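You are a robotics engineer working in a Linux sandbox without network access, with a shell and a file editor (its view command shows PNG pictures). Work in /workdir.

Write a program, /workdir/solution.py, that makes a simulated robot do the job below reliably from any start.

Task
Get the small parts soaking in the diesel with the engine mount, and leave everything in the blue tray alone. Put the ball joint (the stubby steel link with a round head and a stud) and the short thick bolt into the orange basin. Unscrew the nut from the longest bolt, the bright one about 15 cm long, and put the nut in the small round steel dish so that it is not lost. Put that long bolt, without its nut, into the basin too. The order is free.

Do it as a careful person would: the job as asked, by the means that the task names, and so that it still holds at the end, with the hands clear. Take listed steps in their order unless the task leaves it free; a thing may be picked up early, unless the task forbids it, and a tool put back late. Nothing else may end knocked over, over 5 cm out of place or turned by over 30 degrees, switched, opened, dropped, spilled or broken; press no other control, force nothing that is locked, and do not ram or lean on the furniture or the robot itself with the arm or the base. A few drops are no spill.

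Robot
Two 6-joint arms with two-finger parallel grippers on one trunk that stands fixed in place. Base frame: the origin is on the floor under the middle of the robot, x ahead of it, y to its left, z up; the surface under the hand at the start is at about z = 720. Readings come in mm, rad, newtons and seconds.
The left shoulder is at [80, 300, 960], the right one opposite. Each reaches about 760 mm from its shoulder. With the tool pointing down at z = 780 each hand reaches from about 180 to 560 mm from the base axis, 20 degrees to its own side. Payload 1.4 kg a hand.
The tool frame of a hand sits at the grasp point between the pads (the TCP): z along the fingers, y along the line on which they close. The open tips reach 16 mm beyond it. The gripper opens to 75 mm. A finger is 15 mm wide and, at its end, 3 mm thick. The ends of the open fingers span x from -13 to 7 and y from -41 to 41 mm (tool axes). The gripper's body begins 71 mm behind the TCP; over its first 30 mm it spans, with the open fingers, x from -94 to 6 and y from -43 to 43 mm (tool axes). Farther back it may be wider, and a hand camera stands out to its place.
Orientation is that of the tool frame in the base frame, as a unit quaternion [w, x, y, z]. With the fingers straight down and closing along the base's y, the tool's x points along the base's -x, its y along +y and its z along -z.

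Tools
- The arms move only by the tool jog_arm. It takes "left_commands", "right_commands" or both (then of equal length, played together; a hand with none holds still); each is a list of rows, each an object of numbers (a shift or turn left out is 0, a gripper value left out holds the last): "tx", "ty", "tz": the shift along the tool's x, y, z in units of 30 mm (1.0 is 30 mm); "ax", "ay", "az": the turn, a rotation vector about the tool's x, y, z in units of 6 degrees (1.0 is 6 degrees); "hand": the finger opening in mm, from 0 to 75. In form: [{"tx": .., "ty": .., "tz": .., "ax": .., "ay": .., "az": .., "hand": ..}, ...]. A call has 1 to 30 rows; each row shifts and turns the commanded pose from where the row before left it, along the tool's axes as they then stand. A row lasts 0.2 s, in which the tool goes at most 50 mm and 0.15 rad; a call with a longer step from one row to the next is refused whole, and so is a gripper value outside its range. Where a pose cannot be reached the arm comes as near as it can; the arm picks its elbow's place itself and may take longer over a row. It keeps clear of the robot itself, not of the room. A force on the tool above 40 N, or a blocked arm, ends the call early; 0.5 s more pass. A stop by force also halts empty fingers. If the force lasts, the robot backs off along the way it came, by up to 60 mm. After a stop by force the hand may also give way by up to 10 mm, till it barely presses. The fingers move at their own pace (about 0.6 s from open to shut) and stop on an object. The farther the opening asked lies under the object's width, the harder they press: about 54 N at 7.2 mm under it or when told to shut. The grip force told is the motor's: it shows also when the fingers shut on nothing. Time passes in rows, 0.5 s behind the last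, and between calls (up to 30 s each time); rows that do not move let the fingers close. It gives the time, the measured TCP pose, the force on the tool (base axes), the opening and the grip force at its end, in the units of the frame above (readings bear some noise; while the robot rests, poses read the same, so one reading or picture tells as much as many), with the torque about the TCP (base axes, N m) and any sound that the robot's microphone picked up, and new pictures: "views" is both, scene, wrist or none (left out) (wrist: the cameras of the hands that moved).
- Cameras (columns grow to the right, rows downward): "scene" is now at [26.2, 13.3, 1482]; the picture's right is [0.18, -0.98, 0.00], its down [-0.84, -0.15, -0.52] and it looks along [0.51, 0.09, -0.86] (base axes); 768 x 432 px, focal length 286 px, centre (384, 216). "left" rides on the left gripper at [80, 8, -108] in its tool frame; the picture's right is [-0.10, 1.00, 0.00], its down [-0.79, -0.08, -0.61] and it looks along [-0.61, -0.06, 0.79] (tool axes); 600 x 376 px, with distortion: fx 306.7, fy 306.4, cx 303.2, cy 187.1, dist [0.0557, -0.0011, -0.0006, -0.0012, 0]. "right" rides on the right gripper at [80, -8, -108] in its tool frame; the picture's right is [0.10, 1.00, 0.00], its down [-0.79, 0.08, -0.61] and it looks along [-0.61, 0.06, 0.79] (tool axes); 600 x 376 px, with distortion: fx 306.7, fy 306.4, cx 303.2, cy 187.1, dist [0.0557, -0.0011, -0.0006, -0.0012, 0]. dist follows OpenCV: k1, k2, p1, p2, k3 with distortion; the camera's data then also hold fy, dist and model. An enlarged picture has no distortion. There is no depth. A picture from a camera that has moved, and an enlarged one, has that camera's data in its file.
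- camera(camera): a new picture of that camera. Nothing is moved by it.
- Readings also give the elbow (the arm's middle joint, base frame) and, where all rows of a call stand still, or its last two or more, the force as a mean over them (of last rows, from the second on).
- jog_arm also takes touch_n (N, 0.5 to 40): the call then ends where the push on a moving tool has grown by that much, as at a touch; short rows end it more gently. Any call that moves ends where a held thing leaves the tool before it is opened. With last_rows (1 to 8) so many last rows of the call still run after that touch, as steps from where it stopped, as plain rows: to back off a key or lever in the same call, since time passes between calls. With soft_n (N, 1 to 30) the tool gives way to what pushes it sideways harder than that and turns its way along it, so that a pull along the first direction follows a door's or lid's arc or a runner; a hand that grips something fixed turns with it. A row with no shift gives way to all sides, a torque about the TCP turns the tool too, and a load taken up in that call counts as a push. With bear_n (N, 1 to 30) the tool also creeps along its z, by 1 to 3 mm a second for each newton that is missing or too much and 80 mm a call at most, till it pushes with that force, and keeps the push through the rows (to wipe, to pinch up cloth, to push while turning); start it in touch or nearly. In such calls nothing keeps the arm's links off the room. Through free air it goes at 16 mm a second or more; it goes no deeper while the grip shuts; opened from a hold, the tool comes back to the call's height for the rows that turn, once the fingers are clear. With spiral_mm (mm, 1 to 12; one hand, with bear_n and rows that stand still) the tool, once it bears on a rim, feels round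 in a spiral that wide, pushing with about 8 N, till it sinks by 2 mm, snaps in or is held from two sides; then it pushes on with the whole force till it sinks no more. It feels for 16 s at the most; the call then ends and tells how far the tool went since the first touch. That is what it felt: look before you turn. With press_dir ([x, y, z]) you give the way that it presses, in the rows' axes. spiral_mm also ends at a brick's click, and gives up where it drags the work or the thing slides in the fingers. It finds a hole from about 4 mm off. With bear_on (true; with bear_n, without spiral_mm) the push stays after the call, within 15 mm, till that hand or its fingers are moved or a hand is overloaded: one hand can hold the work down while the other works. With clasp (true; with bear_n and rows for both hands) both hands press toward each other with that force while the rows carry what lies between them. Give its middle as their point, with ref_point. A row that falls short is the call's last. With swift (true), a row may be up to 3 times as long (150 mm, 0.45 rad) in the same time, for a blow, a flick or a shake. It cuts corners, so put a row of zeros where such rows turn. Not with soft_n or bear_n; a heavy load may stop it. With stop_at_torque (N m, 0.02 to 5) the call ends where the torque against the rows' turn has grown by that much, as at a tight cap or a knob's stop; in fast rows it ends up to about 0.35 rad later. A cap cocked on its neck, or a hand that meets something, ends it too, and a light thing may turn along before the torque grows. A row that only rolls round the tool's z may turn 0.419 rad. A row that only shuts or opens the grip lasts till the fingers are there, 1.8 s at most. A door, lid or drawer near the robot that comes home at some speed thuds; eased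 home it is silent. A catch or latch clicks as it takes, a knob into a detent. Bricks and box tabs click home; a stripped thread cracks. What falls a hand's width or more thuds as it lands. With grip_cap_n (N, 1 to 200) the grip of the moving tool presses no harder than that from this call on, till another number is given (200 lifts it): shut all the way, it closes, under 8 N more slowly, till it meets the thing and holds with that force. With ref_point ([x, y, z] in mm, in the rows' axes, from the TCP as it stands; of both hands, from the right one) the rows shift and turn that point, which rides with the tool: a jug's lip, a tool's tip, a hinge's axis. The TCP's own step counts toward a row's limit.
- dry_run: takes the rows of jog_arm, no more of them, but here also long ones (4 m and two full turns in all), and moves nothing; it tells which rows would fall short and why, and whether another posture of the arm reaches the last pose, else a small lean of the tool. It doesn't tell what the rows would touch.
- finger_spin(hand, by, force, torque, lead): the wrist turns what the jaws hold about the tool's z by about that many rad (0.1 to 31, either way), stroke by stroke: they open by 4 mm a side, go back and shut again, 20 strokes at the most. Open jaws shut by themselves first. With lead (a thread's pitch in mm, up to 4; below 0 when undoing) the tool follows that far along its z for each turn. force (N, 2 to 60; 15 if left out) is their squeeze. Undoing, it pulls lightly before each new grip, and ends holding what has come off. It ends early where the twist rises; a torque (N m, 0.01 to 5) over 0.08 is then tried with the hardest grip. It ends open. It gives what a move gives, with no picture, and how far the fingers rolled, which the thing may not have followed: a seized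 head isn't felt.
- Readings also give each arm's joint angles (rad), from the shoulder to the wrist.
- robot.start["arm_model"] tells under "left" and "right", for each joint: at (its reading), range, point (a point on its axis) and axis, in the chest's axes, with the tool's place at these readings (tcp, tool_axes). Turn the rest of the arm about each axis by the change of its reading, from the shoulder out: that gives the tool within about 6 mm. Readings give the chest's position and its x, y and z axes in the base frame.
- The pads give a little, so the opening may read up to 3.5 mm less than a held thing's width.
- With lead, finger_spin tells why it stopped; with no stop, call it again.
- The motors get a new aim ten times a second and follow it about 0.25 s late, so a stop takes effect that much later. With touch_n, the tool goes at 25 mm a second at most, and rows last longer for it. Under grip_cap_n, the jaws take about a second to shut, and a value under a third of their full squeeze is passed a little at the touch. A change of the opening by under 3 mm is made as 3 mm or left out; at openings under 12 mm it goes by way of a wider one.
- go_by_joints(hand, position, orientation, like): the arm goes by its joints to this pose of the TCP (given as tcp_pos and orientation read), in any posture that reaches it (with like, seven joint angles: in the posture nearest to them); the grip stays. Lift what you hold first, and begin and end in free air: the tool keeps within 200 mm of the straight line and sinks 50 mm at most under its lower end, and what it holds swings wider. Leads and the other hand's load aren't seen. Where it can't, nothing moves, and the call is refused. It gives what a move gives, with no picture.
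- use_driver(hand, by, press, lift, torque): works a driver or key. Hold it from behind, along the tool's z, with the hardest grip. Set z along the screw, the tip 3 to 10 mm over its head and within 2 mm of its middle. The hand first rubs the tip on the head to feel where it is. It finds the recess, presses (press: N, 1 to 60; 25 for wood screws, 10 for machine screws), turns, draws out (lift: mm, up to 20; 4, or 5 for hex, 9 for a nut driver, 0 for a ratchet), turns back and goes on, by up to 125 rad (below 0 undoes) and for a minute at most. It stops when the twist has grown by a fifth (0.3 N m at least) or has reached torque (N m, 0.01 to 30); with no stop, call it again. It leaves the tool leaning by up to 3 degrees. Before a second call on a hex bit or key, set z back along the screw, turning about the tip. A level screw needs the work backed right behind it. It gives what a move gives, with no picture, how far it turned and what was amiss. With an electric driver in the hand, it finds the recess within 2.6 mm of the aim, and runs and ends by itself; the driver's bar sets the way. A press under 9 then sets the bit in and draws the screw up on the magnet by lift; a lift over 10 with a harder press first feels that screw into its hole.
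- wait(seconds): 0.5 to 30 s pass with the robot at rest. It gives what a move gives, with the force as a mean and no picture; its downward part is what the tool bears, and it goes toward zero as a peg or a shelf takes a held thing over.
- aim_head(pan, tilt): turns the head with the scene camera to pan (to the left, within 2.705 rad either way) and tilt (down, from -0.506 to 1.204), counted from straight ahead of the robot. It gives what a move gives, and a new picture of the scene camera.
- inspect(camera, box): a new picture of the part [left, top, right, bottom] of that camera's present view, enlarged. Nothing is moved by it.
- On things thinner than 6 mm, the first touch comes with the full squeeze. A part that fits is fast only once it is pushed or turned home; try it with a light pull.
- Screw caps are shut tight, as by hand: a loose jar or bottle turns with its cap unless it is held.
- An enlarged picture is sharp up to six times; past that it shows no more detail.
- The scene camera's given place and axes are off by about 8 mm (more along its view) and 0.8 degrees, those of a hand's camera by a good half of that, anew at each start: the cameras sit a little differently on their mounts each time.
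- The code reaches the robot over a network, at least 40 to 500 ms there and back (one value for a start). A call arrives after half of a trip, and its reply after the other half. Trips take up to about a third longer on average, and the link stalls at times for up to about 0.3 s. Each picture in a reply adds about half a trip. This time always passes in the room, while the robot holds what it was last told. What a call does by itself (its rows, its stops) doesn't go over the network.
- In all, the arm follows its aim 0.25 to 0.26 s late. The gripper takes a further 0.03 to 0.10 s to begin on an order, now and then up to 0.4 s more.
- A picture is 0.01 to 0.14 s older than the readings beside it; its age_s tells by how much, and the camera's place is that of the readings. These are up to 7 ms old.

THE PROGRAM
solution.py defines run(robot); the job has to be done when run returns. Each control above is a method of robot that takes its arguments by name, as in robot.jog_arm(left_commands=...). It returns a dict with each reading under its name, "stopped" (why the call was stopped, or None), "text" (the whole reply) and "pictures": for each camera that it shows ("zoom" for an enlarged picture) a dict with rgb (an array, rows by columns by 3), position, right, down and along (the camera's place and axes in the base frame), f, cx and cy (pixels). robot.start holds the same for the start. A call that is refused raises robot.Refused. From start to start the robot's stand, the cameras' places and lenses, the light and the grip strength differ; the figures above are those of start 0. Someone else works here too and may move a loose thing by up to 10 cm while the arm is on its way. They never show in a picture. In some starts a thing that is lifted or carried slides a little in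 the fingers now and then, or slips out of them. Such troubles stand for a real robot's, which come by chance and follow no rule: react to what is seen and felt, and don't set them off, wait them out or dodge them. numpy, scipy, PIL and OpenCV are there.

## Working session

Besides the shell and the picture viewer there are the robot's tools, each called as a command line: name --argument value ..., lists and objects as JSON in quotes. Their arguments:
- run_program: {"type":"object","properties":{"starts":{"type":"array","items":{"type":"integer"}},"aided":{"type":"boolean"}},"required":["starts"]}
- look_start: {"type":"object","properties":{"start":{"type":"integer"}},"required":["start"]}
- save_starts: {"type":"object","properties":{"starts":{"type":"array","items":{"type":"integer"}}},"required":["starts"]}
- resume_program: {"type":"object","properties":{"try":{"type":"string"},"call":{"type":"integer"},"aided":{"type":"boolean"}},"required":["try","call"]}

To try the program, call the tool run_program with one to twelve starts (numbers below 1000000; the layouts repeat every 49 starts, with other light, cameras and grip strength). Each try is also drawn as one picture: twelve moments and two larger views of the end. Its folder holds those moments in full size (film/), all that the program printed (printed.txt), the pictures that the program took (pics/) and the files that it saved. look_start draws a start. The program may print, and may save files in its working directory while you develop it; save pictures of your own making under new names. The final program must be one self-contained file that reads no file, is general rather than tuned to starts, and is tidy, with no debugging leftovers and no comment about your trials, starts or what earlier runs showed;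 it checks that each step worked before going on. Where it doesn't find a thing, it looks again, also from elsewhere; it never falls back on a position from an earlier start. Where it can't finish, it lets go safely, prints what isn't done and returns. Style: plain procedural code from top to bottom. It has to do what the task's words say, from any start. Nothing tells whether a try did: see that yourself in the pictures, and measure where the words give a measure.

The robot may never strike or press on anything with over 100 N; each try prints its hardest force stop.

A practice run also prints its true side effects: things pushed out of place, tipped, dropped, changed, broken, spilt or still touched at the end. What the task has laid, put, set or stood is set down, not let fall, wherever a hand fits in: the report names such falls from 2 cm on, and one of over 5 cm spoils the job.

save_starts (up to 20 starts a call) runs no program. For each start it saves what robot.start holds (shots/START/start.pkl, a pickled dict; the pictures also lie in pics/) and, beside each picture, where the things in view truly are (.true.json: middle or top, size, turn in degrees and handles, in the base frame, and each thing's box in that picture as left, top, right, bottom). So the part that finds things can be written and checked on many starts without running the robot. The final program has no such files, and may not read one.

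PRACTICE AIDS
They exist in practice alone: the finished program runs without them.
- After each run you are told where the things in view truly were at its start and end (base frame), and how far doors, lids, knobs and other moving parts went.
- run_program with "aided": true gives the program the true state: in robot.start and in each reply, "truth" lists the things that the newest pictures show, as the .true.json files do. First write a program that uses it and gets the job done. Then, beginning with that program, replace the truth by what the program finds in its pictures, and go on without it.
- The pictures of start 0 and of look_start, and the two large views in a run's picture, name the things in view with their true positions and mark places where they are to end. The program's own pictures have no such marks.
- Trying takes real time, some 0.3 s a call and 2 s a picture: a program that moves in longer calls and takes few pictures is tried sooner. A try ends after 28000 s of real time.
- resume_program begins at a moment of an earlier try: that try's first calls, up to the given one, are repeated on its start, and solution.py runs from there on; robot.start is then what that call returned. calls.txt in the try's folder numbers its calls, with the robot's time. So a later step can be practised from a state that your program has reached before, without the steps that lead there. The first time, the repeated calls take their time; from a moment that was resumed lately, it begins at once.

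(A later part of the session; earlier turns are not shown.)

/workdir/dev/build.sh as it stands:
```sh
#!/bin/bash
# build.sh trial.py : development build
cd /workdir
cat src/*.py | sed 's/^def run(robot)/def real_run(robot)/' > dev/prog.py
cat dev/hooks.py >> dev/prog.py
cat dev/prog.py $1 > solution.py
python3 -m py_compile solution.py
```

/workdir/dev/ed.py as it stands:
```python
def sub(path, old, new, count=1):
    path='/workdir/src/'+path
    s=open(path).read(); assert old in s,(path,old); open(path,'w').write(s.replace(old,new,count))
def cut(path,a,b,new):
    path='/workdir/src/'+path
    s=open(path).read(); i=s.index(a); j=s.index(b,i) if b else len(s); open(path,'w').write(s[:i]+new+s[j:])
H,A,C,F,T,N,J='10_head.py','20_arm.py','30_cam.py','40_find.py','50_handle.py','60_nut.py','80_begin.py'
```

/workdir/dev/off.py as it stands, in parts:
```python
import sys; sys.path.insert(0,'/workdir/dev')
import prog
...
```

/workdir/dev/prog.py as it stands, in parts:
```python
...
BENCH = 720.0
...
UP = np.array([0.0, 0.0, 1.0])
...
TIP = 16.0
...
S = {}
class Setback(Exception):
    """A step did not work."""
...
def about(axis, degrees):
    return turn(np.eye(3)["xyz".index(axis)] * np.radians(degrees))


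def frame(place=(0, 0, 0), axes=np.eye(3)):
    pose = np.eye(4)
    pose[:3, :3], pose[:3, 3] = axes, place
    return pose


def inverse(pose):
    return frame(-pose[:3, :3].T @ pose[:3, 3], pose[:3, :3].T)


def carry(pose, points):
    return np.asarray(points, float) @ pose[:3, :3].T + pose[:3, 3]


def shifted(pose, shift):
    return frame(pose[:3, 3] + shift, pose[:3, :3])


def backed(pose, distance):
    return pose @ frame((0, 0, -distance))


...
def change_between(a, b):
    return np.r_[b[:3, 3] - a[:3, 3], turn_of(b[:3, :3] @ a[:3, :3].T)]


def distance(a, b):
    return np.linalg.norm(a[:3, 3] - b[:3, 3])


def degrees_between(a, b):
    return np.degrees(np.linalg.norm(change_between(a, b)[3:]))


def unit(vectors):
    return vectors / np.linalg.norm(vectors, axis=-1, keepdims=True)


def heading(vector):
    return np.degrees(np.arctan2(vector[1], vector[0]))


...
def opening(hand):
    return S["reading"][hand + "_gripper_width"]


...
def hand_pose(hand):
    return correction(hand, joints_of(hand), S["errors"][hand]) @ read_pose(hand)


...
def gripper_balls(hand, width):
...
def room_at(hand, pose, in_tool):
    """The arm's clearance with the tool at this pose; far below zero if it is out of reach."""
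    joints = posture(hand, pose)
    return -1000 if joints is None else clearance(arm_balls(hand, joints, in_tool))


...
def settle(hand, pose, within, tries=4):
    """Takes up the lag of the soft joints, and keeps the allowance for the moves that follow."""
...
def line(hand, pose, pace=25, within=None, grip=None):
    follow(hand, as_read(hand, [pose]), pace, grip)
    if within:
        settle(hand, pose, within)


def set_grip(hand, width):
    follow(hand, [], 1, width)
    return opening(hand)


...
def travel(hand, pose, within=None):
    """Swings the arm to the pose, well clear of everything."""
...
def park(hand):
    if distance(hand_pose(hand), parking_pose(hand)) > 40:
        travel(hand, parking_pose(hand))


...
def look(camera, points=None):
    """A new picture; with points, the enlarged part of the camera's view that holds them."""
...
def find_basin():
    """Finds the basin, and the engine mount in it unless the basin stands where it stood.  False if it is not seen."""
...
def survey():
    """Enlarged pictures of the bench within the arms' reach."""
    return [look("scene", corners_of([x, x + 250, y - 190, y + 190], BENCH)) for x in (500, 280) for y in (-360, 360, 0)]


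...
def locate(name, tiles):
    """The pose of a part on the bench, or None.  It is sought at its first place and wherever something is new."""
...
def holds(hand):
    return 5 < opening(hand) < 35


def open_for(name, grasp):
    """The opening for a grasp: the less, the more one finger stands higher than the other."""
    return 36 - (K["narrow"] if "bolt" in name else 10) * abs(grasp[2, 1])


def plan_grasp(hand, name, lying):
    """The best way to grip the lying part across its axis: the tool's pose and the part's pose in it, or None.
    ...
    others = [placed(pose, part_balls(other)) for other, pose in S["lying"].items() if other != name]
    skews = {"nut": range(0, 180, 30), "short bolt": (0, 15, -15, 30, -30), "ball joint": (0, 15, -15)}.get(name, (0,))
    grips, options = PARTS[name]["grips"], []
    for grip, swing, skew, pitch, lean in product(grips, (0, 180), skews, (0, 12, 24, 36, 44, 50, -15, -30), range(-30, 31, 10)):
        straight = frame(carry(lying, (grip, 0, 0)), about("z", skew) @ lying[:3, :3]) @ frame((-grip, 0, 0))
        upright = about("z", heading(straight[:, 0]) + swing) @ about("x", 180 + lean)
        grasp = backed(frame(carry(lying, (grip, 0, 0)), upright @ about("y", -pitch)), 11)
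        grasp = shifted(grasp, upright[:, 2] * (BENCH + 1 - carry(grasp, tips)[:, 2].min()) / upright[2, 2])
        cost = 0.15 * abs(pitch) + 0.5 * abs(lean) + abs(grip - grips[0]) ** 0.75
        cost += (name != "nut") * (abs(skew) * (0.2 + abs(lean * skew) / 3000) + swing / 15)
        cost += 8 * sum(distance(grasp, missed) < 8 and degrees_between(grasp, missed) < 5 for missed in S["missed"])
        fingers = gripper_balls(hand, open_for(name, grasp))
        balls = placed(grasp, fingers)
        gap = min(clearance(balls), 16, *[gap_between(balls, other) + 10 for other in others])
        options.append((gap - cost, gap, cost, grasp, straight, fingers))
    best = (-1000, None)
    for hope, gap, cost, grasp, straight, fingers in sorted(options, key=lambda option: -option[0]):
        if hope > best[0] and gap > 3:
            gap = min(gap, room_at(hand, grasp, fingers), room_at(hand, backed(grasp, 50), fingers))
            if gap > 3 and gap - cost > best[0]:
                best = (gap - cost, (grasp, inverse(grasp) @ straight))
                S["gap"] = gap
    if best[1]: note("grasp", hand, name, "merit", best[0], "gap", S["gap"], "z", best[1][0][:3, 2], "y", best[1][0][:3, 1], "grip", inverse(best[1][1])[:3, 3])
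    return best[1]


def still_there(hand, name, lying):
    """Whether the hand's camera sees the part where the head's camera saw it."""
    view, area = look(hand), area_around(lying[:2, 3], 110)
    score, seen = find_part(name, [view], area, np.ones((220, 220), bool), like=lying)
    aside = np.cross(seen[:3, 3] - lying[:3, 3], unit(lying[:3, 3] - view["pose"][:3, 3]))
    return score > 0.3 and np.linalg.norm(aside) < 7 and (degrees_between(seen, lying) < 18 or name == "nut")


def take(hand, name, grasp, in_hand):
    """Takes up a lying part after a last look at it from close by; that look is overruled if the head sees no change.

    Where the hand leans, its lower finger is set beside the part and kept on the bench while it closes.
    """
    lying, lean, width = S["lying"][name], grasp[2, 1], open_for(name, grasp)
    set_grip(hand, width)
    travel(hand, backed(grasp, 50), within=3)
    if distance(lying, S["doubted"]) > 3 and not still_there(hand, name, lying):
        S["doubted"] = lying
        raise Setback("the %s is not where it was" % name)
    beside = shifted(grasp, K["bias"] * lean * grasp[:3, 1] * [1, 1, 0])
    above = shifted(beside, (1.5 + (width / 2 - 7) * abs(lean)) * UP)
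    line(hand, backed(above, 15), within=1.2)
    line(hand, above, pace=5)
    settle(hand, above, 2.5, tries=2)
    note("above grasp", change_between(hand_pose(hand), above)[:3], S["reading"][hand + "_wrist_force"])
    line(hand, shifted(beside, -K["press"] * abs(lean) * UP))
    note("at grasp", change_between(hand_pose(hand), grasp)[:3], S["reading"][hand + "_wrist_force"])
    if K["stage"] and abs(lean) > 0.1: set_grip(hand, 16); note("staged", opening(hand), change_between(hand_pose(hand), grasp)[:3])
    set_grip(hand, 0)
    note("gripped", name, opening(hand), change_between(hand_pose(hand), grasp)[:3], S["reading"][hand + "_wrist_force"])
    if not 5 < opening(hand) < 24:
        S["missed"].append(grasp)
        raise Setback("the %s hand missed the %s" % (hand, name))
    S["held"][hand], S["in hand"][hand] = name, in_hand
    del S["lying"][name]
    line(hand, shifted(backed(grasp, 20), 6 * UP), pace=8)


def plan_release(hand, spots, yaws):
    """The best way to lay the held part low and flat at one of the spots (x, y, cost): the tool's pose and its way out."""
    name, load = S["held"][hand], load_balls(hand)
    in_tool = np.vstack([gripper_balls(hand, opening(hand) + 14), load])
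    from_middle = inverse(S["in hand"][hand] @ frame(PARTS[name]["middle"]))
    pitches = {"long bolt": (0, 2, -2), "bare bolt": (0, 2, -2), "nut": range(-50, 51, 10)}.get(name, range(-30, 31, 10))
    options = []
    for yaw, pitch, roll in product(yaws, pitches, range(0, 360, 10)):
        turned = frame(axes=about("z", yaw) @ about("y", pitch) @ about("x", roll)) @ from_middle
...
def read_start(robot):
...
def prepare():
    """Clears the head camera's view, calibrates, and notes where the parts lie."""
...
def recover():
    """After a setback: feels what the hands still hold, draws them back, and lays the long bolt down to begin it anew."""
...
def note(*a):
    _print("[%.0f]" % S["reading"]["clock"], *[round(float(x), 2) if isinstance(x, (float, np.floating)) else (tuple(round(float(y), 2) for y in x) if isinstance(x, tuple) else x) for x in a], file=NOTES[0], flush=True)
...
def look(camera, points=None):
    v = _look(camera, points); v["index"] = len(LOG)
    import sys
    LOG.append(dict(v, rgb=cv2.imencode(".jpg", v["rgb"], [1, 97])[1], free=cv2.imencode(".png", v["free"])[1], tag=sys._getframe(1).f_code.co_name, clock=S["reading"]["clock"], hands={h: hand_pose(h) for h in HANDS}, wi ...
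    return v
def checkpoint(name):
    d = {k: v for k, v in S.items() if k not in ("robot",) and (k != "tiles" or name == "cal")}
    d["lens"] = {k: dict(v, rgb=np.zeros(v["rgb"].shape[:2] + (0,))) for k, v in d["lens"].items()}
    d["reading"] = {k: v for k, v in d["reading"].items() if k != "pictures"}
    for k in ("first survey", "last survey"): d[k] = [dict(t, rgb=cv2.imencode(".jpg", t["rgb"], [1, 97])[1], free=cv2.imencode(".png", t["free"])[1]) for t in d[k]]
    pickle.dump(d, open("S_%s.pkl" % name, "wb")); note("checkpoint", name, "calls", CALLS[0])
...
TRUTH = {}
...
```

```bash
cd /workdir; cat > /tmp/e4.py <<'EOF'
import sys; sys.path.insert(0, "/workdir/dev")
from ed import *
sub(T, '(K["narrow"] if "bolt" in name else 10)', '(24 if "bolt" in name else 10)')
sub(T, "cost = 0.15 * abs(pitch) + 0.5 * abs(lean) + abs(grip - grips[0]) ** 0.75", "cost = 0.15 * abs(pitch) + abs(lean) * (0.4 + abs(pitch) / 60) + abs(grip - grips[0]) ** 0.75")
sub(T, 'if hope > best[0] and gap > 3:\n            gap = min(gap, room_at(hand, grasp, fingers), room_at(hand, backed(grasp, 50), fingers))\n            if gap > 3 and', 'if hope > best[0] and gap > 2:\n            gap = min(gap, room_at(hand, grasp, fingers), room_at(hand, backed(grasp, 50), fingers))\n            if gap > 2 and')
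sub(T, 'or name == "nut")', 'or name in ("nut", "short bolt"))')
cut(T, "def take(", "def plan_release(", '''def take(hand, name, grasp, in_hand):
    """Takes up a lying part after a last look at it from close by; that look is overruled if the head sees no change.

    A part so far under the basin's rim that only the fingertips' corners get at it is just drawn out, to be taken anew.
    """
    lying, lean, width = S["lying"][name], abs(grasp[2, 1]), open_for(name, grasp)
    set_grip(hand, width)
    travel(hand, backed(grasp, 50), within=3)
    if distance(lying, S["doubted"]) > 3 and not still_there(hand, name, lying):
        S["doubted"] = lying
        raise Setback("the %s is not where it was" % name)
    above = shifted(grasp, (1.5 + (width / 2 - 7) * lean) * UP)
    line(hand, backed(above, 15), within=1.2)
    line(hand, above, pace=5)
    settle(hand, above, 2.5, tries=2)
    note("above grasp", change_between(hand_pose(hand), above)[:3], S["reading"][hand + "_wrist_force"])
    line(hand, shifted(grasp, -K["press"] * lean * UP), pace=2)
    note("at grasp", change_between(hand_pose(hand), grasp)[:3], S["reading"][hand + "_wrist_force"], S["reading"][hand + "_wrist_torque"])
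    set_grip(hand, 0)
    note("gripped", name, opening(hand), change_between(hand_pose(hand), grasp)[:3], S["reading"][hand + "_wrist_force"])
    if not 5 < opening(hand) < 24:
        S["missed"].append(grasp)
        raise Setback("the %s hand missed the %s" % (hand, name))
    outward = np.r_[lying[:2, 3] - S["basin"], 0]
    if lean * abs(grasp[2, 0]) > 0.12 and np.linalg.norm(outward) < 235:
        drawn = shifted(grasp, 38 * unit(outward) + 3 * UP)
        line(hand, drawn, pace=6)
        return line(hand, shifted(drawn, 25 * UP), pace=8, grip=width)
    S["held"][hand], S["in hand"][hand] = name, in_hand
    del S["lying"][name]
    line(hand, shifted(backed(grasp, 20), 6 * UP), pace=8)


''')
EOF
python3 /tmp/e4.py
cat > dev/t32.py <<'EOF'
K = dict(press=5)
def forced(name, lying, skew, pitch, lean, grip=3):
    tips = np.array([(x, y, TIP) for x in (-5, 6) for y in (-8, 8)])
    swing = 0 if lying[0, 0] < 0 else 180
    straight = frame(carry(lying, (grip, 0, 0)), about("z", skew) @ lying[:3, :3]) @ frame((-grip, 0, 0))
    upright = about("z", heading(straight[:, 0]) + swing) @ about("x", 180 + lean)
    grasp = backed(frame(carry(lying, (grip, 0, 0)), upright @ about("y", -pitch)), 11)
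    grasp = shifted(grasp, upright[:, 2] * (BENCH + 1 - carry(grasp, tips)[:, 2].min()) / upright[2, 2])
    return grasp, inverse(grasp) @ straight
def trial(robot):
    read_start(robot)
    prepare()
    checkpoint("prep")
    name, rng = "short bolt", np.random.default_rng(int(abs(S["errors"]["right"][4]) * 1e6))
    rounds = 0
    for k in range(13):
        K["press"] = (3, 7)[k % 2]
        note("=== trial", k, K)
        try:
            park("right"); find_basin()
            lying = locate(name, survey())
            if lying is None: note("RESULT lost"); break
            S["lying"][name] = lying
            R = np.linalg.norm(lying[:2, 3] - S["basin"])
            plan = plan_grasp("right", name, lying)
            if plan is None: note("RESULT no plan", R); break
            grasp, in_hand = plan
            info = ("R", round(R), "hd", round(heading(lying[:, 0]) % 360), "gap", round(S["gap"]), "lean", round(np.degrees(np.arcsin(grasp[2, 1]))), "pitch", round(np.degrees(np.arcsin(-grasp[2, 0] / np.hypot(grasp[2, 0], grasp[2, 2])))), "skew", round(degrees_between(grasp @ in_hand, lying)), "P", K["press"])
            try:
                take("right", name, grasp, in_hand)
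                if not S["held"]["right"]: note("RESULT drawn", *info); continue
                line("right", backed(grasp, 50)); look("right")
                if not holds("right"): raise Setback("gone")
                note("RESULT ok", *info, "w", opening("right"), "z", carry(inverse(hand_pose("right")), TRUTH["thick short bolt"])[2] - in_hand[2, 3])
            except Setback as s:
                note("RESULT FAIL", *info, s); recover(); continue
            S["missed"] = []
            a, depth, hd = np.radians(rng.uniform(15, 55)), rng.uniform(88, 101), rng.uniform(175, 187)
            target = frame((*(S["basin"] + [-251, -170] + depth * np.array([np.cos(a), np.sin(a)])), 727), about("z", hd))
            rot = about("z", hd - heading((grasp @ in_hand)[:, 0])) @ grasp[:3, :3]
            f = gripper_balls("right", 22)
            for out in range(0, 90, 3):
                spot = carry(target, (out, 0, 0))
                goal = frame(spot - rot @ in_hand[:3, 3], rot); goal[2, 3] = grasp[2, 3] + 1.5
                if min(room_at("right", g, f) for g in (goal, backed(goal, 40))) > 4: break
            else: goal, out = grasp, 0
            note("lay", out, np.linalg.norm(target[:2, 3] - S["basin"]))
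            line("right", backed(goal, 40)); line("right", backed(goal, 10), within=2); line("right", goal, pace=5)
            set_grip("right", 22); S["held"]["right"] = None
            line("right", shifted(backed(goal, 35), 8 * UP), pace=10)
            if out > 3:
                for pitch in (50, 44, 36):
                    begin = forced(name, target, 0, pitch, 0, grip=out + 36)[0]
                    if min(room_at("right", g, f) for g in (begin, shifted(begin, 25 * UP))) > 0: break
                else: continue
                ends = [forced(name, target, 0, pitch, 0, grip=g)[0] for g in range(26, out + 36, 2)]
                end = next(e for e in ends if room_at("right", e, gripper_balls("right", 4)) > 0)
                line("right", shifted(begin, 25 * UP), grip=0); line("right", shifted(begin, 2 * UP), pace=8, within=1.5); line("right", shifted(end, 2 * UP), pace=5, within=2)
                line("right", shifted(begin, 25 * UP), pace=10)
        except (Setback, StopIteration) as s:
            note("setback", s)
            try: recover()
            except Setback: break
EOF
dev/build.sh dev/t32.py
```

```text
(no output)
```

run_program --starts '[176,177,178,179,181,183]' --aided true

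```text
start 176: the program ran to its end; ended at 826 s after 394 calls; force stops 0; side effects: none; picture: runs/032_start176/film.png
truly, at the start (base frame, mm): ball joint middle [456.0, -303.0, 730.0], turned -90.0 degrees; wash basin middle [640.0, -50.0, 789.0], turned -90.0 degrees; thick short bolt middle [389.0, -220.0, 727.0], turned -90.0 degrees; longest bolt middle [427.0, 220.0, 728.0], turned -90.0 degrees; ball stud middle [479.0, -334.0, 732.0], turned to -0.0 degrees (shut 0.0, open 22.0); bolt nut middle [378.0, 220.0, 728.0], turned -90.0 degrees; wash rag middle [599.0, -141.0, 733.0], its own corners [[570.0, -169.0, 750.0], [632.0, -170.0, 740.0], [629.0, -111.0, 724.0], [568.0, -110.0, 729.0]], 96% lying open; steel parts dish middle [670.0, 270.0, 741.0], turned -90.0 degrees; emery paper middle [578.0, -23.0, 734.0], its own corners [[570.0, -52.0, 724.0], [609.0, -20.0, 724.0], [583.0, 7.0, 724.0], [545.0, -26.0, 730.0]], 83% lying open; engine mount middle [687.0, -47.0, 793.0], turned 120.0 degrees; stud nut middle [680.0, -10.0, 832.0], turned 120.0 degrees; mount bracket middle [650.0, 646.0, 745.0], turned -90.0 degrees
truly, at the end (base frame, mm): ball joint middle [456.0, -303.0, 730.0], turned -90.0 degrees; wash basin middle [671.0, -39.0, 789.0], turned -84.0 degrees; thick short bolt middle [482.0, -148.0, 727.0], turned -87.0 degrees; longest bolt middle [427.0, 220.0, 728.0], turned -90.0 degrees; ball stud middle [479.0, -334.0, 732.0], turned to -0.0 degrees (shut 0.0, open 22.0); bolt nut middle [378.0, 220.0, 728.0], turned -90.0 degrees; mount bracket middle [650.0, 646.0, 745.0], turned -90.0 degrees
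truly, parts that move: ball stud turns from 0 (shut) to 22 (open) degrees: -0 at the start, -0 to -0 on the way, -0 at the end
real 1857 cpu 187 MB 291

start 177: the program ran to its end; ended at 584 s after 342 calls; force stops 0; side effects: none; picture: runs/032_start177/film.png
truly, at the start (base frame, mm): ball joint middle [456.0, -253.0, 730.0], turned -90.0 degrees; wash basin middle [640.0, 0.0, 789.0], turned -90.0 degrees; thick short bolt middle [389.0, -170.0, 727.0], turned -90.0 degrees; longest bolt middle [427.0, 270.0, 728.0], turned -90.0 degrees; bolt nut middle [378.0, 270.0, 728.0], turned -90.0 degrees; ball stud middle [479.0, -284.0, 732.0], turned to -0.0 degrees (shut 0.0, open 22.0); steel parts dish middle [670.0, 320.0, 741.0], turned -90.0 degrees; wash rag middle [599.0, -91.0, 733.0], its own corners [[570.0, -119.0, 750.0], [632.0, -120.0, 740.0], [629.0, -61.0, 724.0], [568.0, -60.0, 729.0]], 96% lying open; emery paper middle [578.0, 27.0, 734.0], its own corners [[570.0, -2.0, 724.0], [609.0, 30.0, 724.0], [583.0, 57.0, 724.0], [545.0, 24.0, 730.0]], 83% lying open; engine mount middle [687.0, 3.0, 793.0], turned 120.0 degrees
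truly, at the end (base frame, mm): ball joint middle [456.0, -253.0, 730.0], turned -90.0 degrees; wash basin middle [662.0, 10.0, 789.0], turned -89.0 degrees; thick short bolt middle [478.0, -102.0, 727.0], turned -88.0 degrees; longest bolt middle [427.0, 270.0, 728.0], turned -90.0 degrees; ball stud middle [479.0, -284.0, 732.0], turned to -0.0 degrees (shut 0.0, open 22.0); mount bracket middle [650.0, 696.0, 745.0], turned -90.0 degrees
truly, parts that move: ball stud turns from 0 (shut) to 22 (open) degrees: -0 at the start, -0 to -0 on the way, -0 at the end
real 1436 cpu 165 MB 287

start 178: the program ran to its end; ended at 862 s after 452 calls; force stops 0; side effects: none; picture: runs/032_start178/film.png
truly, at the start (base frame, mm): ball joint middle [406.0, -303.0, 730.0], turned -90.0 degrees; wash basin middle [590.0, -50.0, 789.0], turned -90.0 degrees; thick short bolt middle [339.0, -220.0, 727.0], turned -90.0 degrees; longest bolt middle [377.0, 220.0, 728.0], turned -90.0 degrees; ball stud middle [429.0, -334.0, 732.0], turned to -0.0 degrees (shut 0.0, open 22.0); wash rag middle [549.0, -141.0, 733.0], its own corners [[520.0, -169.0, 750.0], [582.0, -170.0, 740.0], [579.0, -111.0, 724.0], [518.0, -110.0, 729.0]], 96% lying open; steel parts dish middle [620.0, 270.0, 741.0], turned -90.0 degrees; emery paper middle [528.0, -23.0, 734.0], its own corners [[520.0, -52.0, 724.0], [559.0, -20.0, 724.0], [533.0, 7.0, 724.0], [495.0, -26.0, 730.0]], 83% lying open; engine mount middle [637.0, -47.0, 793.0], turned 120.0 degrees; stud nut middle [630.0, -10.0, 832.0], turned 120.0 degrees; mount bracket middle [600.0, 646.0, 745.0], turned -90.0 degrees
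truly, at the end (base frame, mm): ball joint middle [406.0, -303.0, 730.0], turned -90.0 degrees; wash basin middle [591.0, -48.0, 789.0], turned -91.0 degrees; thick short bolt middle [358.0, -176.0, 727.0], turned -94.0 degrees; longest bolt middle [377.0, 220.0, 728.0], turned -90.0 degrees; ball stud middle [429.0, -334.0, 732.0], turned to -0.0 degrees (shut 0.0, open 22.0); wash rag middle [548.0, -138.0, 733.0], its own corners [[519.0, -165.0, 750.0], [580.0, -168.0, 740.0], [579.0, -109.0, 724.0], [517.0, -106.0, 729.0]], 98% lying open; emery paper middle [530.0, -19.0, 734.0], its own corners [[522.0, -48.0, 724.0], [561.0, -17.0, 724.0], [536.0, 10.0, 724.0], [498.0, -21.0, 730.0]], 84% lying open; engine mount middle [638.0, -46.0, 793.0], turned 119.0 degrees; mount bracket middle [600.0, 646.0, 745.0], turned -90.0 degrees
truly, parts that move: ball stud turns from 0 (shut) to 22 (open) degrees: -0 at the start, -0 to -0 on the way, -0 at the end
real 1769 cpu 190 MB 291

start 179: the program ran to its end; ended at 912 s after 513 calls; force stops 0; side effects: basin was pushed out of place; picture: runs/032_start179/film.png
truly, at the start (base frame, mm): ball joint middle [506.0, -303.0, 730.0], turned -90.0 degrees; wash basin middle [690.0, -50.0, 789.0], turned -90.0 degrees; thick short bolt middle [439.0, -220.0, 727.0], turned -90.0 degrees; longest bolt middle [477.0, 220.0, 728.0], turned -90.0 degrees; bolt nut middle [428.0, 220.0, 728.0], turned -90.0 degrees; ball stud middle [529.0, -334.0, 732.0], turned to -0.0 degrees (shut 0.0, open 22.0); wash rag middle [649.0, -141.0, 733.0], its own corners [[620.0, -169.0, 750.0], [682.0, -170.0, 740.0], [679.0, -111.0, 724.0], [618.0, -110.0, 729.0]], 96% lying open; steel parts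 dish middle [720.0, 270.0, 741.0], turned -90.0 degrees; emery paper middle [628.0, -23.0, 734.0], its own corners [[620.0, -52.0, 724.0], [659.0, -20.0, 724.0], [633.0, 7.0, 724.0], [595.0, -26.0, 730.0]], 83% lying open; engine mount middle [737.0, -47.0, 793.0], turned 120.0 degrees
truly, at the end (base frame, mm): wash basin middle [764.0, -27.0, 789.0], turned -87.0 degrees; longest bolt middle [477.0, 220.0, 728.0], turned -90.0 degrees; emery paper middle [701.0, -3.0, 734.0], its own corners [[695.0, -33.0, 724.0], [732.0, 2.0, 724.0], [705.0, 27.0, 724.0], [669.0, -8.0, 730.0]], 83% lying open; wash rag middle [729.0, -120.0, 733.0], its own corners [[701.0, -149.0, 750.0], [763.0, -148.0, 740.0], [757.0, -88.0, 724.0], [695.0, -91.0, 729.0]], 97% lying open; engine mount middle [809.0, -21.0, 793.0], turned 124.0 degrees; steel parts dish middle [720.0, 270.0, 741.0], turned -90.0 degrees
truly, parts that move: ball stud turns from 0 (shut) to 22 (open) degrees: -0 at the start, -0 to -0 on the way, -0 at the end
real 1966 cpu 202 MB 287

start 181: the program ran to its end; ended at 533 s after 401 calls; force stops 0; side effects: none; picture: runs/032_start181/film.png
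truly, at the start (base frame, mm): ball joint middle [456.0, -303.0, 730.0], turned -90.0 degrees; wash basin middle [640.0, -50.0, 789.0], turned -90.0 degrees; thick short bolt middle [389.0, -220.0, 727.0], turned -90.0 degrees; longest bolt middle [427.0, 220.0, 728.0], turned -90.0 degrees; ball stud middle [479.0, -334.0, 732.0], turned to -0.0 degrees (shut 0.0, open 22.0); bolt nut middle [378.0, 220.0, 728.0], turned -90.0 degrees; wash rag middle [599.0, -141.0, 733.0], its own corners [[570.0, -169.0, 750.0], [632.0, -170.0, 740.0], [629.0, -111.0, 724.0], [568.0, -110.0, 729.0]], 96% lying open; steel parts dish middle [670.0, 270.0, 741.0], turned -90.0 degrees; emery paper middle [578.0, -23.0, 734.0], its own corners [[570.0, -52.0, 724.0], [609.0, -20.0, 724.0], [583.0, 7.0, 724.0], [545.0, -26.0, 730.0]], 83% lying open; engine mount middle [687.0, -47.0, 793.0], turned 120.0 degrees; mount bracket middle [650.0, 646.0, 745.0], turned -90.0 degrees
truly, at the end (base frame, mm): ball joint middle [456.0, -303.0, 730.0], turned -90.0 degrees; wash basin middle [640.0, -50.0, 789.0], turned -90.0 degrees; thick short bolt middle [411.0, -268.0, 727.0], turned -111.0 degrees; longest bolt middle [427.0, 220.0, 728.0], turned -90.0 degrees; wash rag middle [599.0, -141.0, 733.0], its own corners [[570.0, -169.0, 750.0], [632.0, -170.0, 740.0], [629.0, -111.0, 724.0], [568.0, -110.0, 729.0]], 96% lying open; emery paper middle [578.0, -23.0, 734.0], its own corners [[570.0, -52.0, 724.0], [609.0, -20.0, 724.0], [583.0, 7.0, 724.0], [545.0, -26.0, 730.0]], 83% lying open; engine mount middle [687.0, -47.0, 793.0], turned 120.0 degrees; mount bracket middle [650.0, 646.0, 745.0], turned -90.0 degrees
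truly, parts that move: ball stud turns from 0 (shut) to 22 (open) degrees: -0 at the start, -0 to -0 on the way, -0 at the end
real 1234 cpu 137 MB 291

start 183: the program ran to its end; ended at 546 s after 303 calls; force stops 0; side effects: none; picture: runs/032_start183/film.png
truly, at the start (base frame, mm): ball joint middle [456.0, -353.0, 730.0], turned -90.0 degrees; wash basin middle [640.0, -100.0, 789.0], turned -90.0 degrees; thick short bolt middle [389.0, -270.0, 727.0], turned -90.0 degrees; longest bolt middle [427.0, 170.0, 728.0], turned -90.0 degrees; ball stud middle [479.0, -384.0, 732.0], turned to -0.0 degrees (shut 0.0, open 22.0); bolt nut middle [378.0, 170.0, 728.0], turned -90.0 degrees; wash rag middle [599.0, -191.0, 733.0], its own corners [[570.0, -219.0, 750.0], [632.0, -220.0, 740.0], [629.0, -161.0, 724.0], [568.0, -160.0, 729.0]], 96% lying open; steel parts dish middle [670.0, 220.0, 741.0], turned -90.0 degrees; emery paper middle [578.0, -73.0, 734.0], its own corners [[570.0, -102.0, 724.0], [609.0, -70.0, 724.0], [583.0, -43.0, 724.0], [545.0, -76.0, 730.0]], 83% lying open; engine mount middle [687.0, -97.0, 793.0], turned 120.0 degrees; stud nut middle [680.0, -60.0, 832.0], turned 120.0 degrees; mount bracket middle [650.0, 596.0, 745.0], turned -90.0 degrees
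truly, at the end (base frame, mm): ball joint middle [456.0, -353.0, 730.0], turned -90.0 degrees; wash basin middle [650.0, -97.0, 789.0], turned -88.0 degrees; thick short bolt middle [508.0, -147.0, 727.0], turned 177.0 degrees; longest bolt middle [427.0, 170.0, 728.0], turned -90.0 degrees; ball stud middle [479.0, -384.0, 732.0], turned to -0.0 degrees (shut 0.0, open 22.0); mount bracket middle [650.0, 596.0, 745.0], turned -90.0 degrees; bolt nut middle [378.0, 170.0, 728.0], turned -90.0 degrees
truly, parts that move: ball stud turns from 0 (shut) to 22 (open) degrees: -0 at the start, -0 to -0 on the way, -0 at the end
real 1265 cpu 158 MB 287
```

```bash
cd /workdir; for s in 176 177 178 179 181 183; do echo "== $s"; grep -E "RESULT|STOPPED.*force|wash basin|setback" runs/032_start$s/notes.txt | tail -n +2 | sed 's/the right hand was stopped: stopped in//; s/; the commanded.*//; s/(right hand): //; s/(the readings.*//; s/RESULT//' | grep -v STOPPED | cut -c1-130; done
```

```text
== 176
[182]  ok R 303 hd 177 gap 16 lean 0 pitch 24 skew 0 P 3 w 8.0 z 1.07
[205]    truth wash basin [648.0, -47.0, 789.0] -88.0
[245]  FAIL R 254 hd 173 gap 16 lean 0 pitch 44 skew 30 P 7 the short bolt is not where it was
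[296]  ok R 254 hd 173 gap 16 lean 0 pitch 44 skew 30 P 3 w 7.8 z -0.9
[356]  FAIL R 215 hd 170 gap 14 lean 30 pitch 0 skew 30 P 7 the short bolt is not where it was
[397]  FAIL R 215 hd 170 gap 14 lean 30 pitch 0 skew 30 P 3 the right hand missed the short bolt
[424]  FAIL R 207 hd 140 gap 6 lean 30 pitch 0 skew 0 P 7 the short bolt is not where it was
[463]  ok R 207 hd 140 gap 6 lean 30 pitch 0 skew 0 P 3 w 7.1 z 4.23
[541]  FAIL R 223 hd 160 gap 16 lean 30 pitch 0 skew 30 P 7 the right hand missed the short bolt
[571]  FAIL R 212 hd 123 gap 12 lean 30 pitch 0 skew 0 P 3 the short bolt is not where it was
[612]  ok R 212 hd 123 gap 12 lean 30 pitch 0 skew 0 P 7 w 8.0 z 1.53
[639]    truth wash basin [659.0, -44.0, 789.0] -86.0
[696]  ok R 279 hd 163 gap 16 lean 0 pitch 36 skew 0 P 3 w 7.8 z 1.41
[720]    truth wash basin [664.0, -43.0, 789.0] -84.0
[774]    truth wash basin [671.0, -39.0, 789.0] -84.0
[784]  ok R 216 hd 180 gap 4 lean 0 pitch 50 skew 30 P 7 w 7.8 z 0.69
[819]  no plan 178.35
== 177
[161]  FAIL R 303 hd 177 gap 16 lean 0 pitch 24 skew 0 P 3 the short bolt is not where it was
[192]  ok R 258 hd 177 gap 16 lean 0 pitch 44 skew 30 P 7 w 7.7 z 3.29
[250]  ok R 212 hd 180 gap 6 lean 0 pitch 50 skew 30 P 3 w 7.9 z 4.0
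[303]    truth wash basin [643.0, 0.0, 789.0] -90.0
[307]  ok R 215 hd 183 gap 5 lean 0 pitch 50 skew 15 P 7 w 7.9 z 2.15
[361]  FAIL R 211 hd 190 gap 4 lean 0 pitch 50 skew 30 P 3 the short bolt is not where it was
[393]    truth wash basin [650.0, 5.0, 789.0] -89.0
[400]  ok R 211 hd 190 gap 4 lean 0 pitch 50 skew 30 P 7 w 7.7 z 1.27
[448]  FAIL R 232 hd 187 gap 7 lean 0 pitch 50 skew 15 P 3 the short bolt is not where it was
[488]  ok R 232 hd 187 gap 7 lean 0 pitch 50 skew 15 P 7 w 7.7 z 0.85
[549]  ok R 215 hd 177 gap 7 lean 0 pitch 50 skew 30 P 3 w 7.9 z 2.45
[567]    truth wash basin [662.0, 10.0, 789.0] -89.0
[582]  no plan 173.28
== 178
[203]  ok R 303 hd 177 gap 16 lean 0 pitch 24 skew 0 P 3 w 8.0 z -1.76
[254]  ok R 282 hd 180 gap 14 lean 0 pitch 24 skew 30 P 7 w 8.0 z -0.63
[304]  ok R 282 hd 203 gap 15 lean 0 pitch 24 skew 0 P 3 w 7.7 z 1.35
[354]  ok R 279 hd 180 gap 16 lean 0 pitch 36 skew 30 P 7 w 7.7 z -2.07
[432]  ok R 269 hd 180 gap 16 lean 0 pitch 36 skew 15 P 3 w 7.7 z -0.14
[480]  ok R 269 hd 190 gap 16 lean 0 pitch 36 skew 15 P 7 w 7.7 z -1.7
[534]  ok R 262 hd 180 gap 16 lean 0 pitch 36 skew 30 P 3 w 7.7 z -0.16
[589]  ok R 259 hd 180 gap 16 lean 0 pitch 36 skew 30 P 7 w 7.7 z -0.59
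[642]  ok R 261 hd 177 gap 16 lean 0 pitch 36 skew 30 P 3 w 7.7 z 0.98
[696]  ok R 258 hd 183 gap 13 lean 0 pitch 36 skew 15 P 7 w 7.7 z 0.37
[751]  ok R 258 hd 193 gap 15 lean 0 pitch 36 skew 15 P 3 w 7.7 z 0.41
[804]  ok R 255 hd 203 gap 16 lean 0 pitch 44 skew 0 P 7 w 7.7 z -0.07
[852]  ok R 256 hd 200 gap 13 lean 0 pitch 36 skew 0 P 3 w 7.7 z -0.1
== 179
[158]  ok R 304 hd 177 gap 16 lean 0 pitch 24 skew 0 P 3 w 7.6 z -0.12
[228]  ok R 259 hd 183 gap 16 lean 0 pitch 44 skew 0 P 7 w 7.8 z -0.7
[301]  ok R 256 hd 183 gap 16 lean 0 pitch 44 skew 0 P 3 w 7.8 z -0.5
[317]    truth wash basin [695.0, -49.0, 789.0] -89.0
[321]    truth wash basin [700.0, -47.0, 789.0] -88.0
[361]  FAIL R 233 hd 180 gap 7 lean 0 pitch 50 skew 15 P 7 the short bolt is not where it was
[399]    truth wash basin [705.0, -46.0, 789.0] -88.0
[406]  ok R 233 hd 180 gap 7 lean 0 pitch 50 skew 15 P 3 w 7.4 z -1.07
[425]    truth wash basin [712.0, -43.0, 789.0] -86.0
[474]  ok R 258 hd 177 gap 16 lean 0 pitch 44 skew 15 P 7 w 6.4 z 0.64
[488]    truth wash basin [718.0, -42.0, 789.0] -86.0
[493]    truth wash basin [725.0, -39.0, 789.0] -85.0
[540]  ok R 274 hd 173 gap 16 lean 0 pitch 44 skew 0 P 3 w 7.8 z 2.6
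[607]  ok R 245 hd 193 gap 16 lean 0 pitch 44 skew 15 P 7 w 7.8 z -1.59
[621]    truth wash basin [731.0, -37.0, 789.0] -86.0
[624]    truth wash basin [735.0, -36.0, 789.0] -85.0
[672]  ok R 254 hd 180 gap 16 lean 0 pitch 44 skew 15 P 3 w 7.8 z 0.03
[692]    truth wash basin [745.0, -33.0, 789.0] -85.0
[745]  ok R 251 hd 193 gap 15 lean 0 pitch 44 skew 0 P 7 w 7.8 z -0.21
[750]    truth wash basin [747.0, -31.0, 789.0] -86.0
[764]    truth wash basin [754.0, -29.0, 789.0] -84.0
[806]  FAIL R 185 hd 263 gap 7 lean -30 pitch -30 skew 30 P 3 the short bolt is not where it was
[860]  FAIL R 185 hd 263 gap 7 lean -30 pitch -30 skew 30 P 7 the right hand missed the short bolt
[860]    truth wash basin [759.0, -28.0, 789.0] -86.0
[909]  FAIL R 189 hd 263 gap 3 lean -30 pitch -15 skew 30 P 3 the right hand missed the short bolt
[909]    truth wash basin [764.0, -27.0, 789.0] -87.0
== 181
[140]  FAIL R 303 hd 177 gap 16 lean 0 pitch 24 skew 0 P 3 the short bolt is not where it was
[166]  ok R 315 hd 180 gap 16 lean 0 pitch 12 skew 0 P 7 w 7.9 z 0.49
[205]  ok R 315 hd 177 gap 16 lean 0 pitch 12 skew 0 P 3 w 7.9 z 0.19
[237]  ok R 315 hd 173 gap 16 lean 0 pitch 12 skew 0 P 7 w 7.9 z 0.44
[268]  ok R 318 hd 170 gap 16 lean 0 pitch 0 skew 0 P 3 w 7.9 z 0.06
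[300]  ok R 318 hd 167 gap 15 lean 0 pitch 0 skew 0 P 7 w 7.9 z -0.67
[328]  ok R 318 hd 163 gap 16 lean 0 pitch 12 skew 0 P 3 w 7.9 z 0.03
[360]  ok R 318 hd 163 gap 16 lean 0 pitch 12 skew 0 P 7 w 7.7 z 1.45
[395]  ok R 320 hd 163 gap 16 lean 0 pitch 12 skew 0 P 3 w 7.9 z -0.52
[426]  ok R 320 hd 163 gap 16 lean 0 pitch 12 skew 0 P 7 w 7.9 z -0.06
[459]  ok R 321 hd 163 gap 15 lean 0 pitch 0 skew 0 P 3 w 8.1 z 1.55
[493]  ok R 321 hd 163 gap 15 lean 0 pitch 0 skew 0 P 7 w 7.9 z -0.84
[523]  ok R 317 hd 160 gap 15 lean 0 pitch 0 skew 0 P 3 w 8.1 z 1.25
== 183
[150]  ok R 303 hd 177 gap 16 lean 0 pitch 24 skew 0 P 3 w 8.0 z -0.69
[170]    truth wash basin [648.0, -98.0, 789.0] -88.0
[208]  FAIL R 212 hd 177 gap 3 lean 0 pitch 50 skew 30 P 7 the short bolt is not where it was
[245]  ok R 280 hd 173 gap 16 lean 0 pitch 36 skew 0 P 3 w 7.8 z 0.86
[314]  ok R 240 hd 187 gap 16 lean 0 pitch 44 skew 15 P 7 w 8.0 z 1.32
[331]    truth wash basin [650.0, -97.0, 789.0] -88.0
[369]  FAIL R 203 hd 187 gap 4 lean 30 pitch 50 skew 0 P 3 the short bolt is not where it was
[407]  FAIL R 203 hd 187 gap 4 lean 30 pitch 50 skew 0 P 7  row 3 the held thing left the tool
[438]  FAIL R 192 hd 220 gap 5 lean 20 pitch -30 skew 30 P 3 the short bolt is not where it was
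[476]  FAIL R 192 hd 220 gap 5 lean 20 pitch -30 skew 30 P 7 the right hand missed the short bolt
[505]  FAIL R 186 hd 253 gap 10 lean 30 pitch -15 skew 15 P 3 the short bolt is not where it was
[536]  FAIL R 186 hd 253 gap 10 lean 30 pitch -15 skew 15 P 7 the right hand missed the short bolt
[544]  no plan 152.53
```

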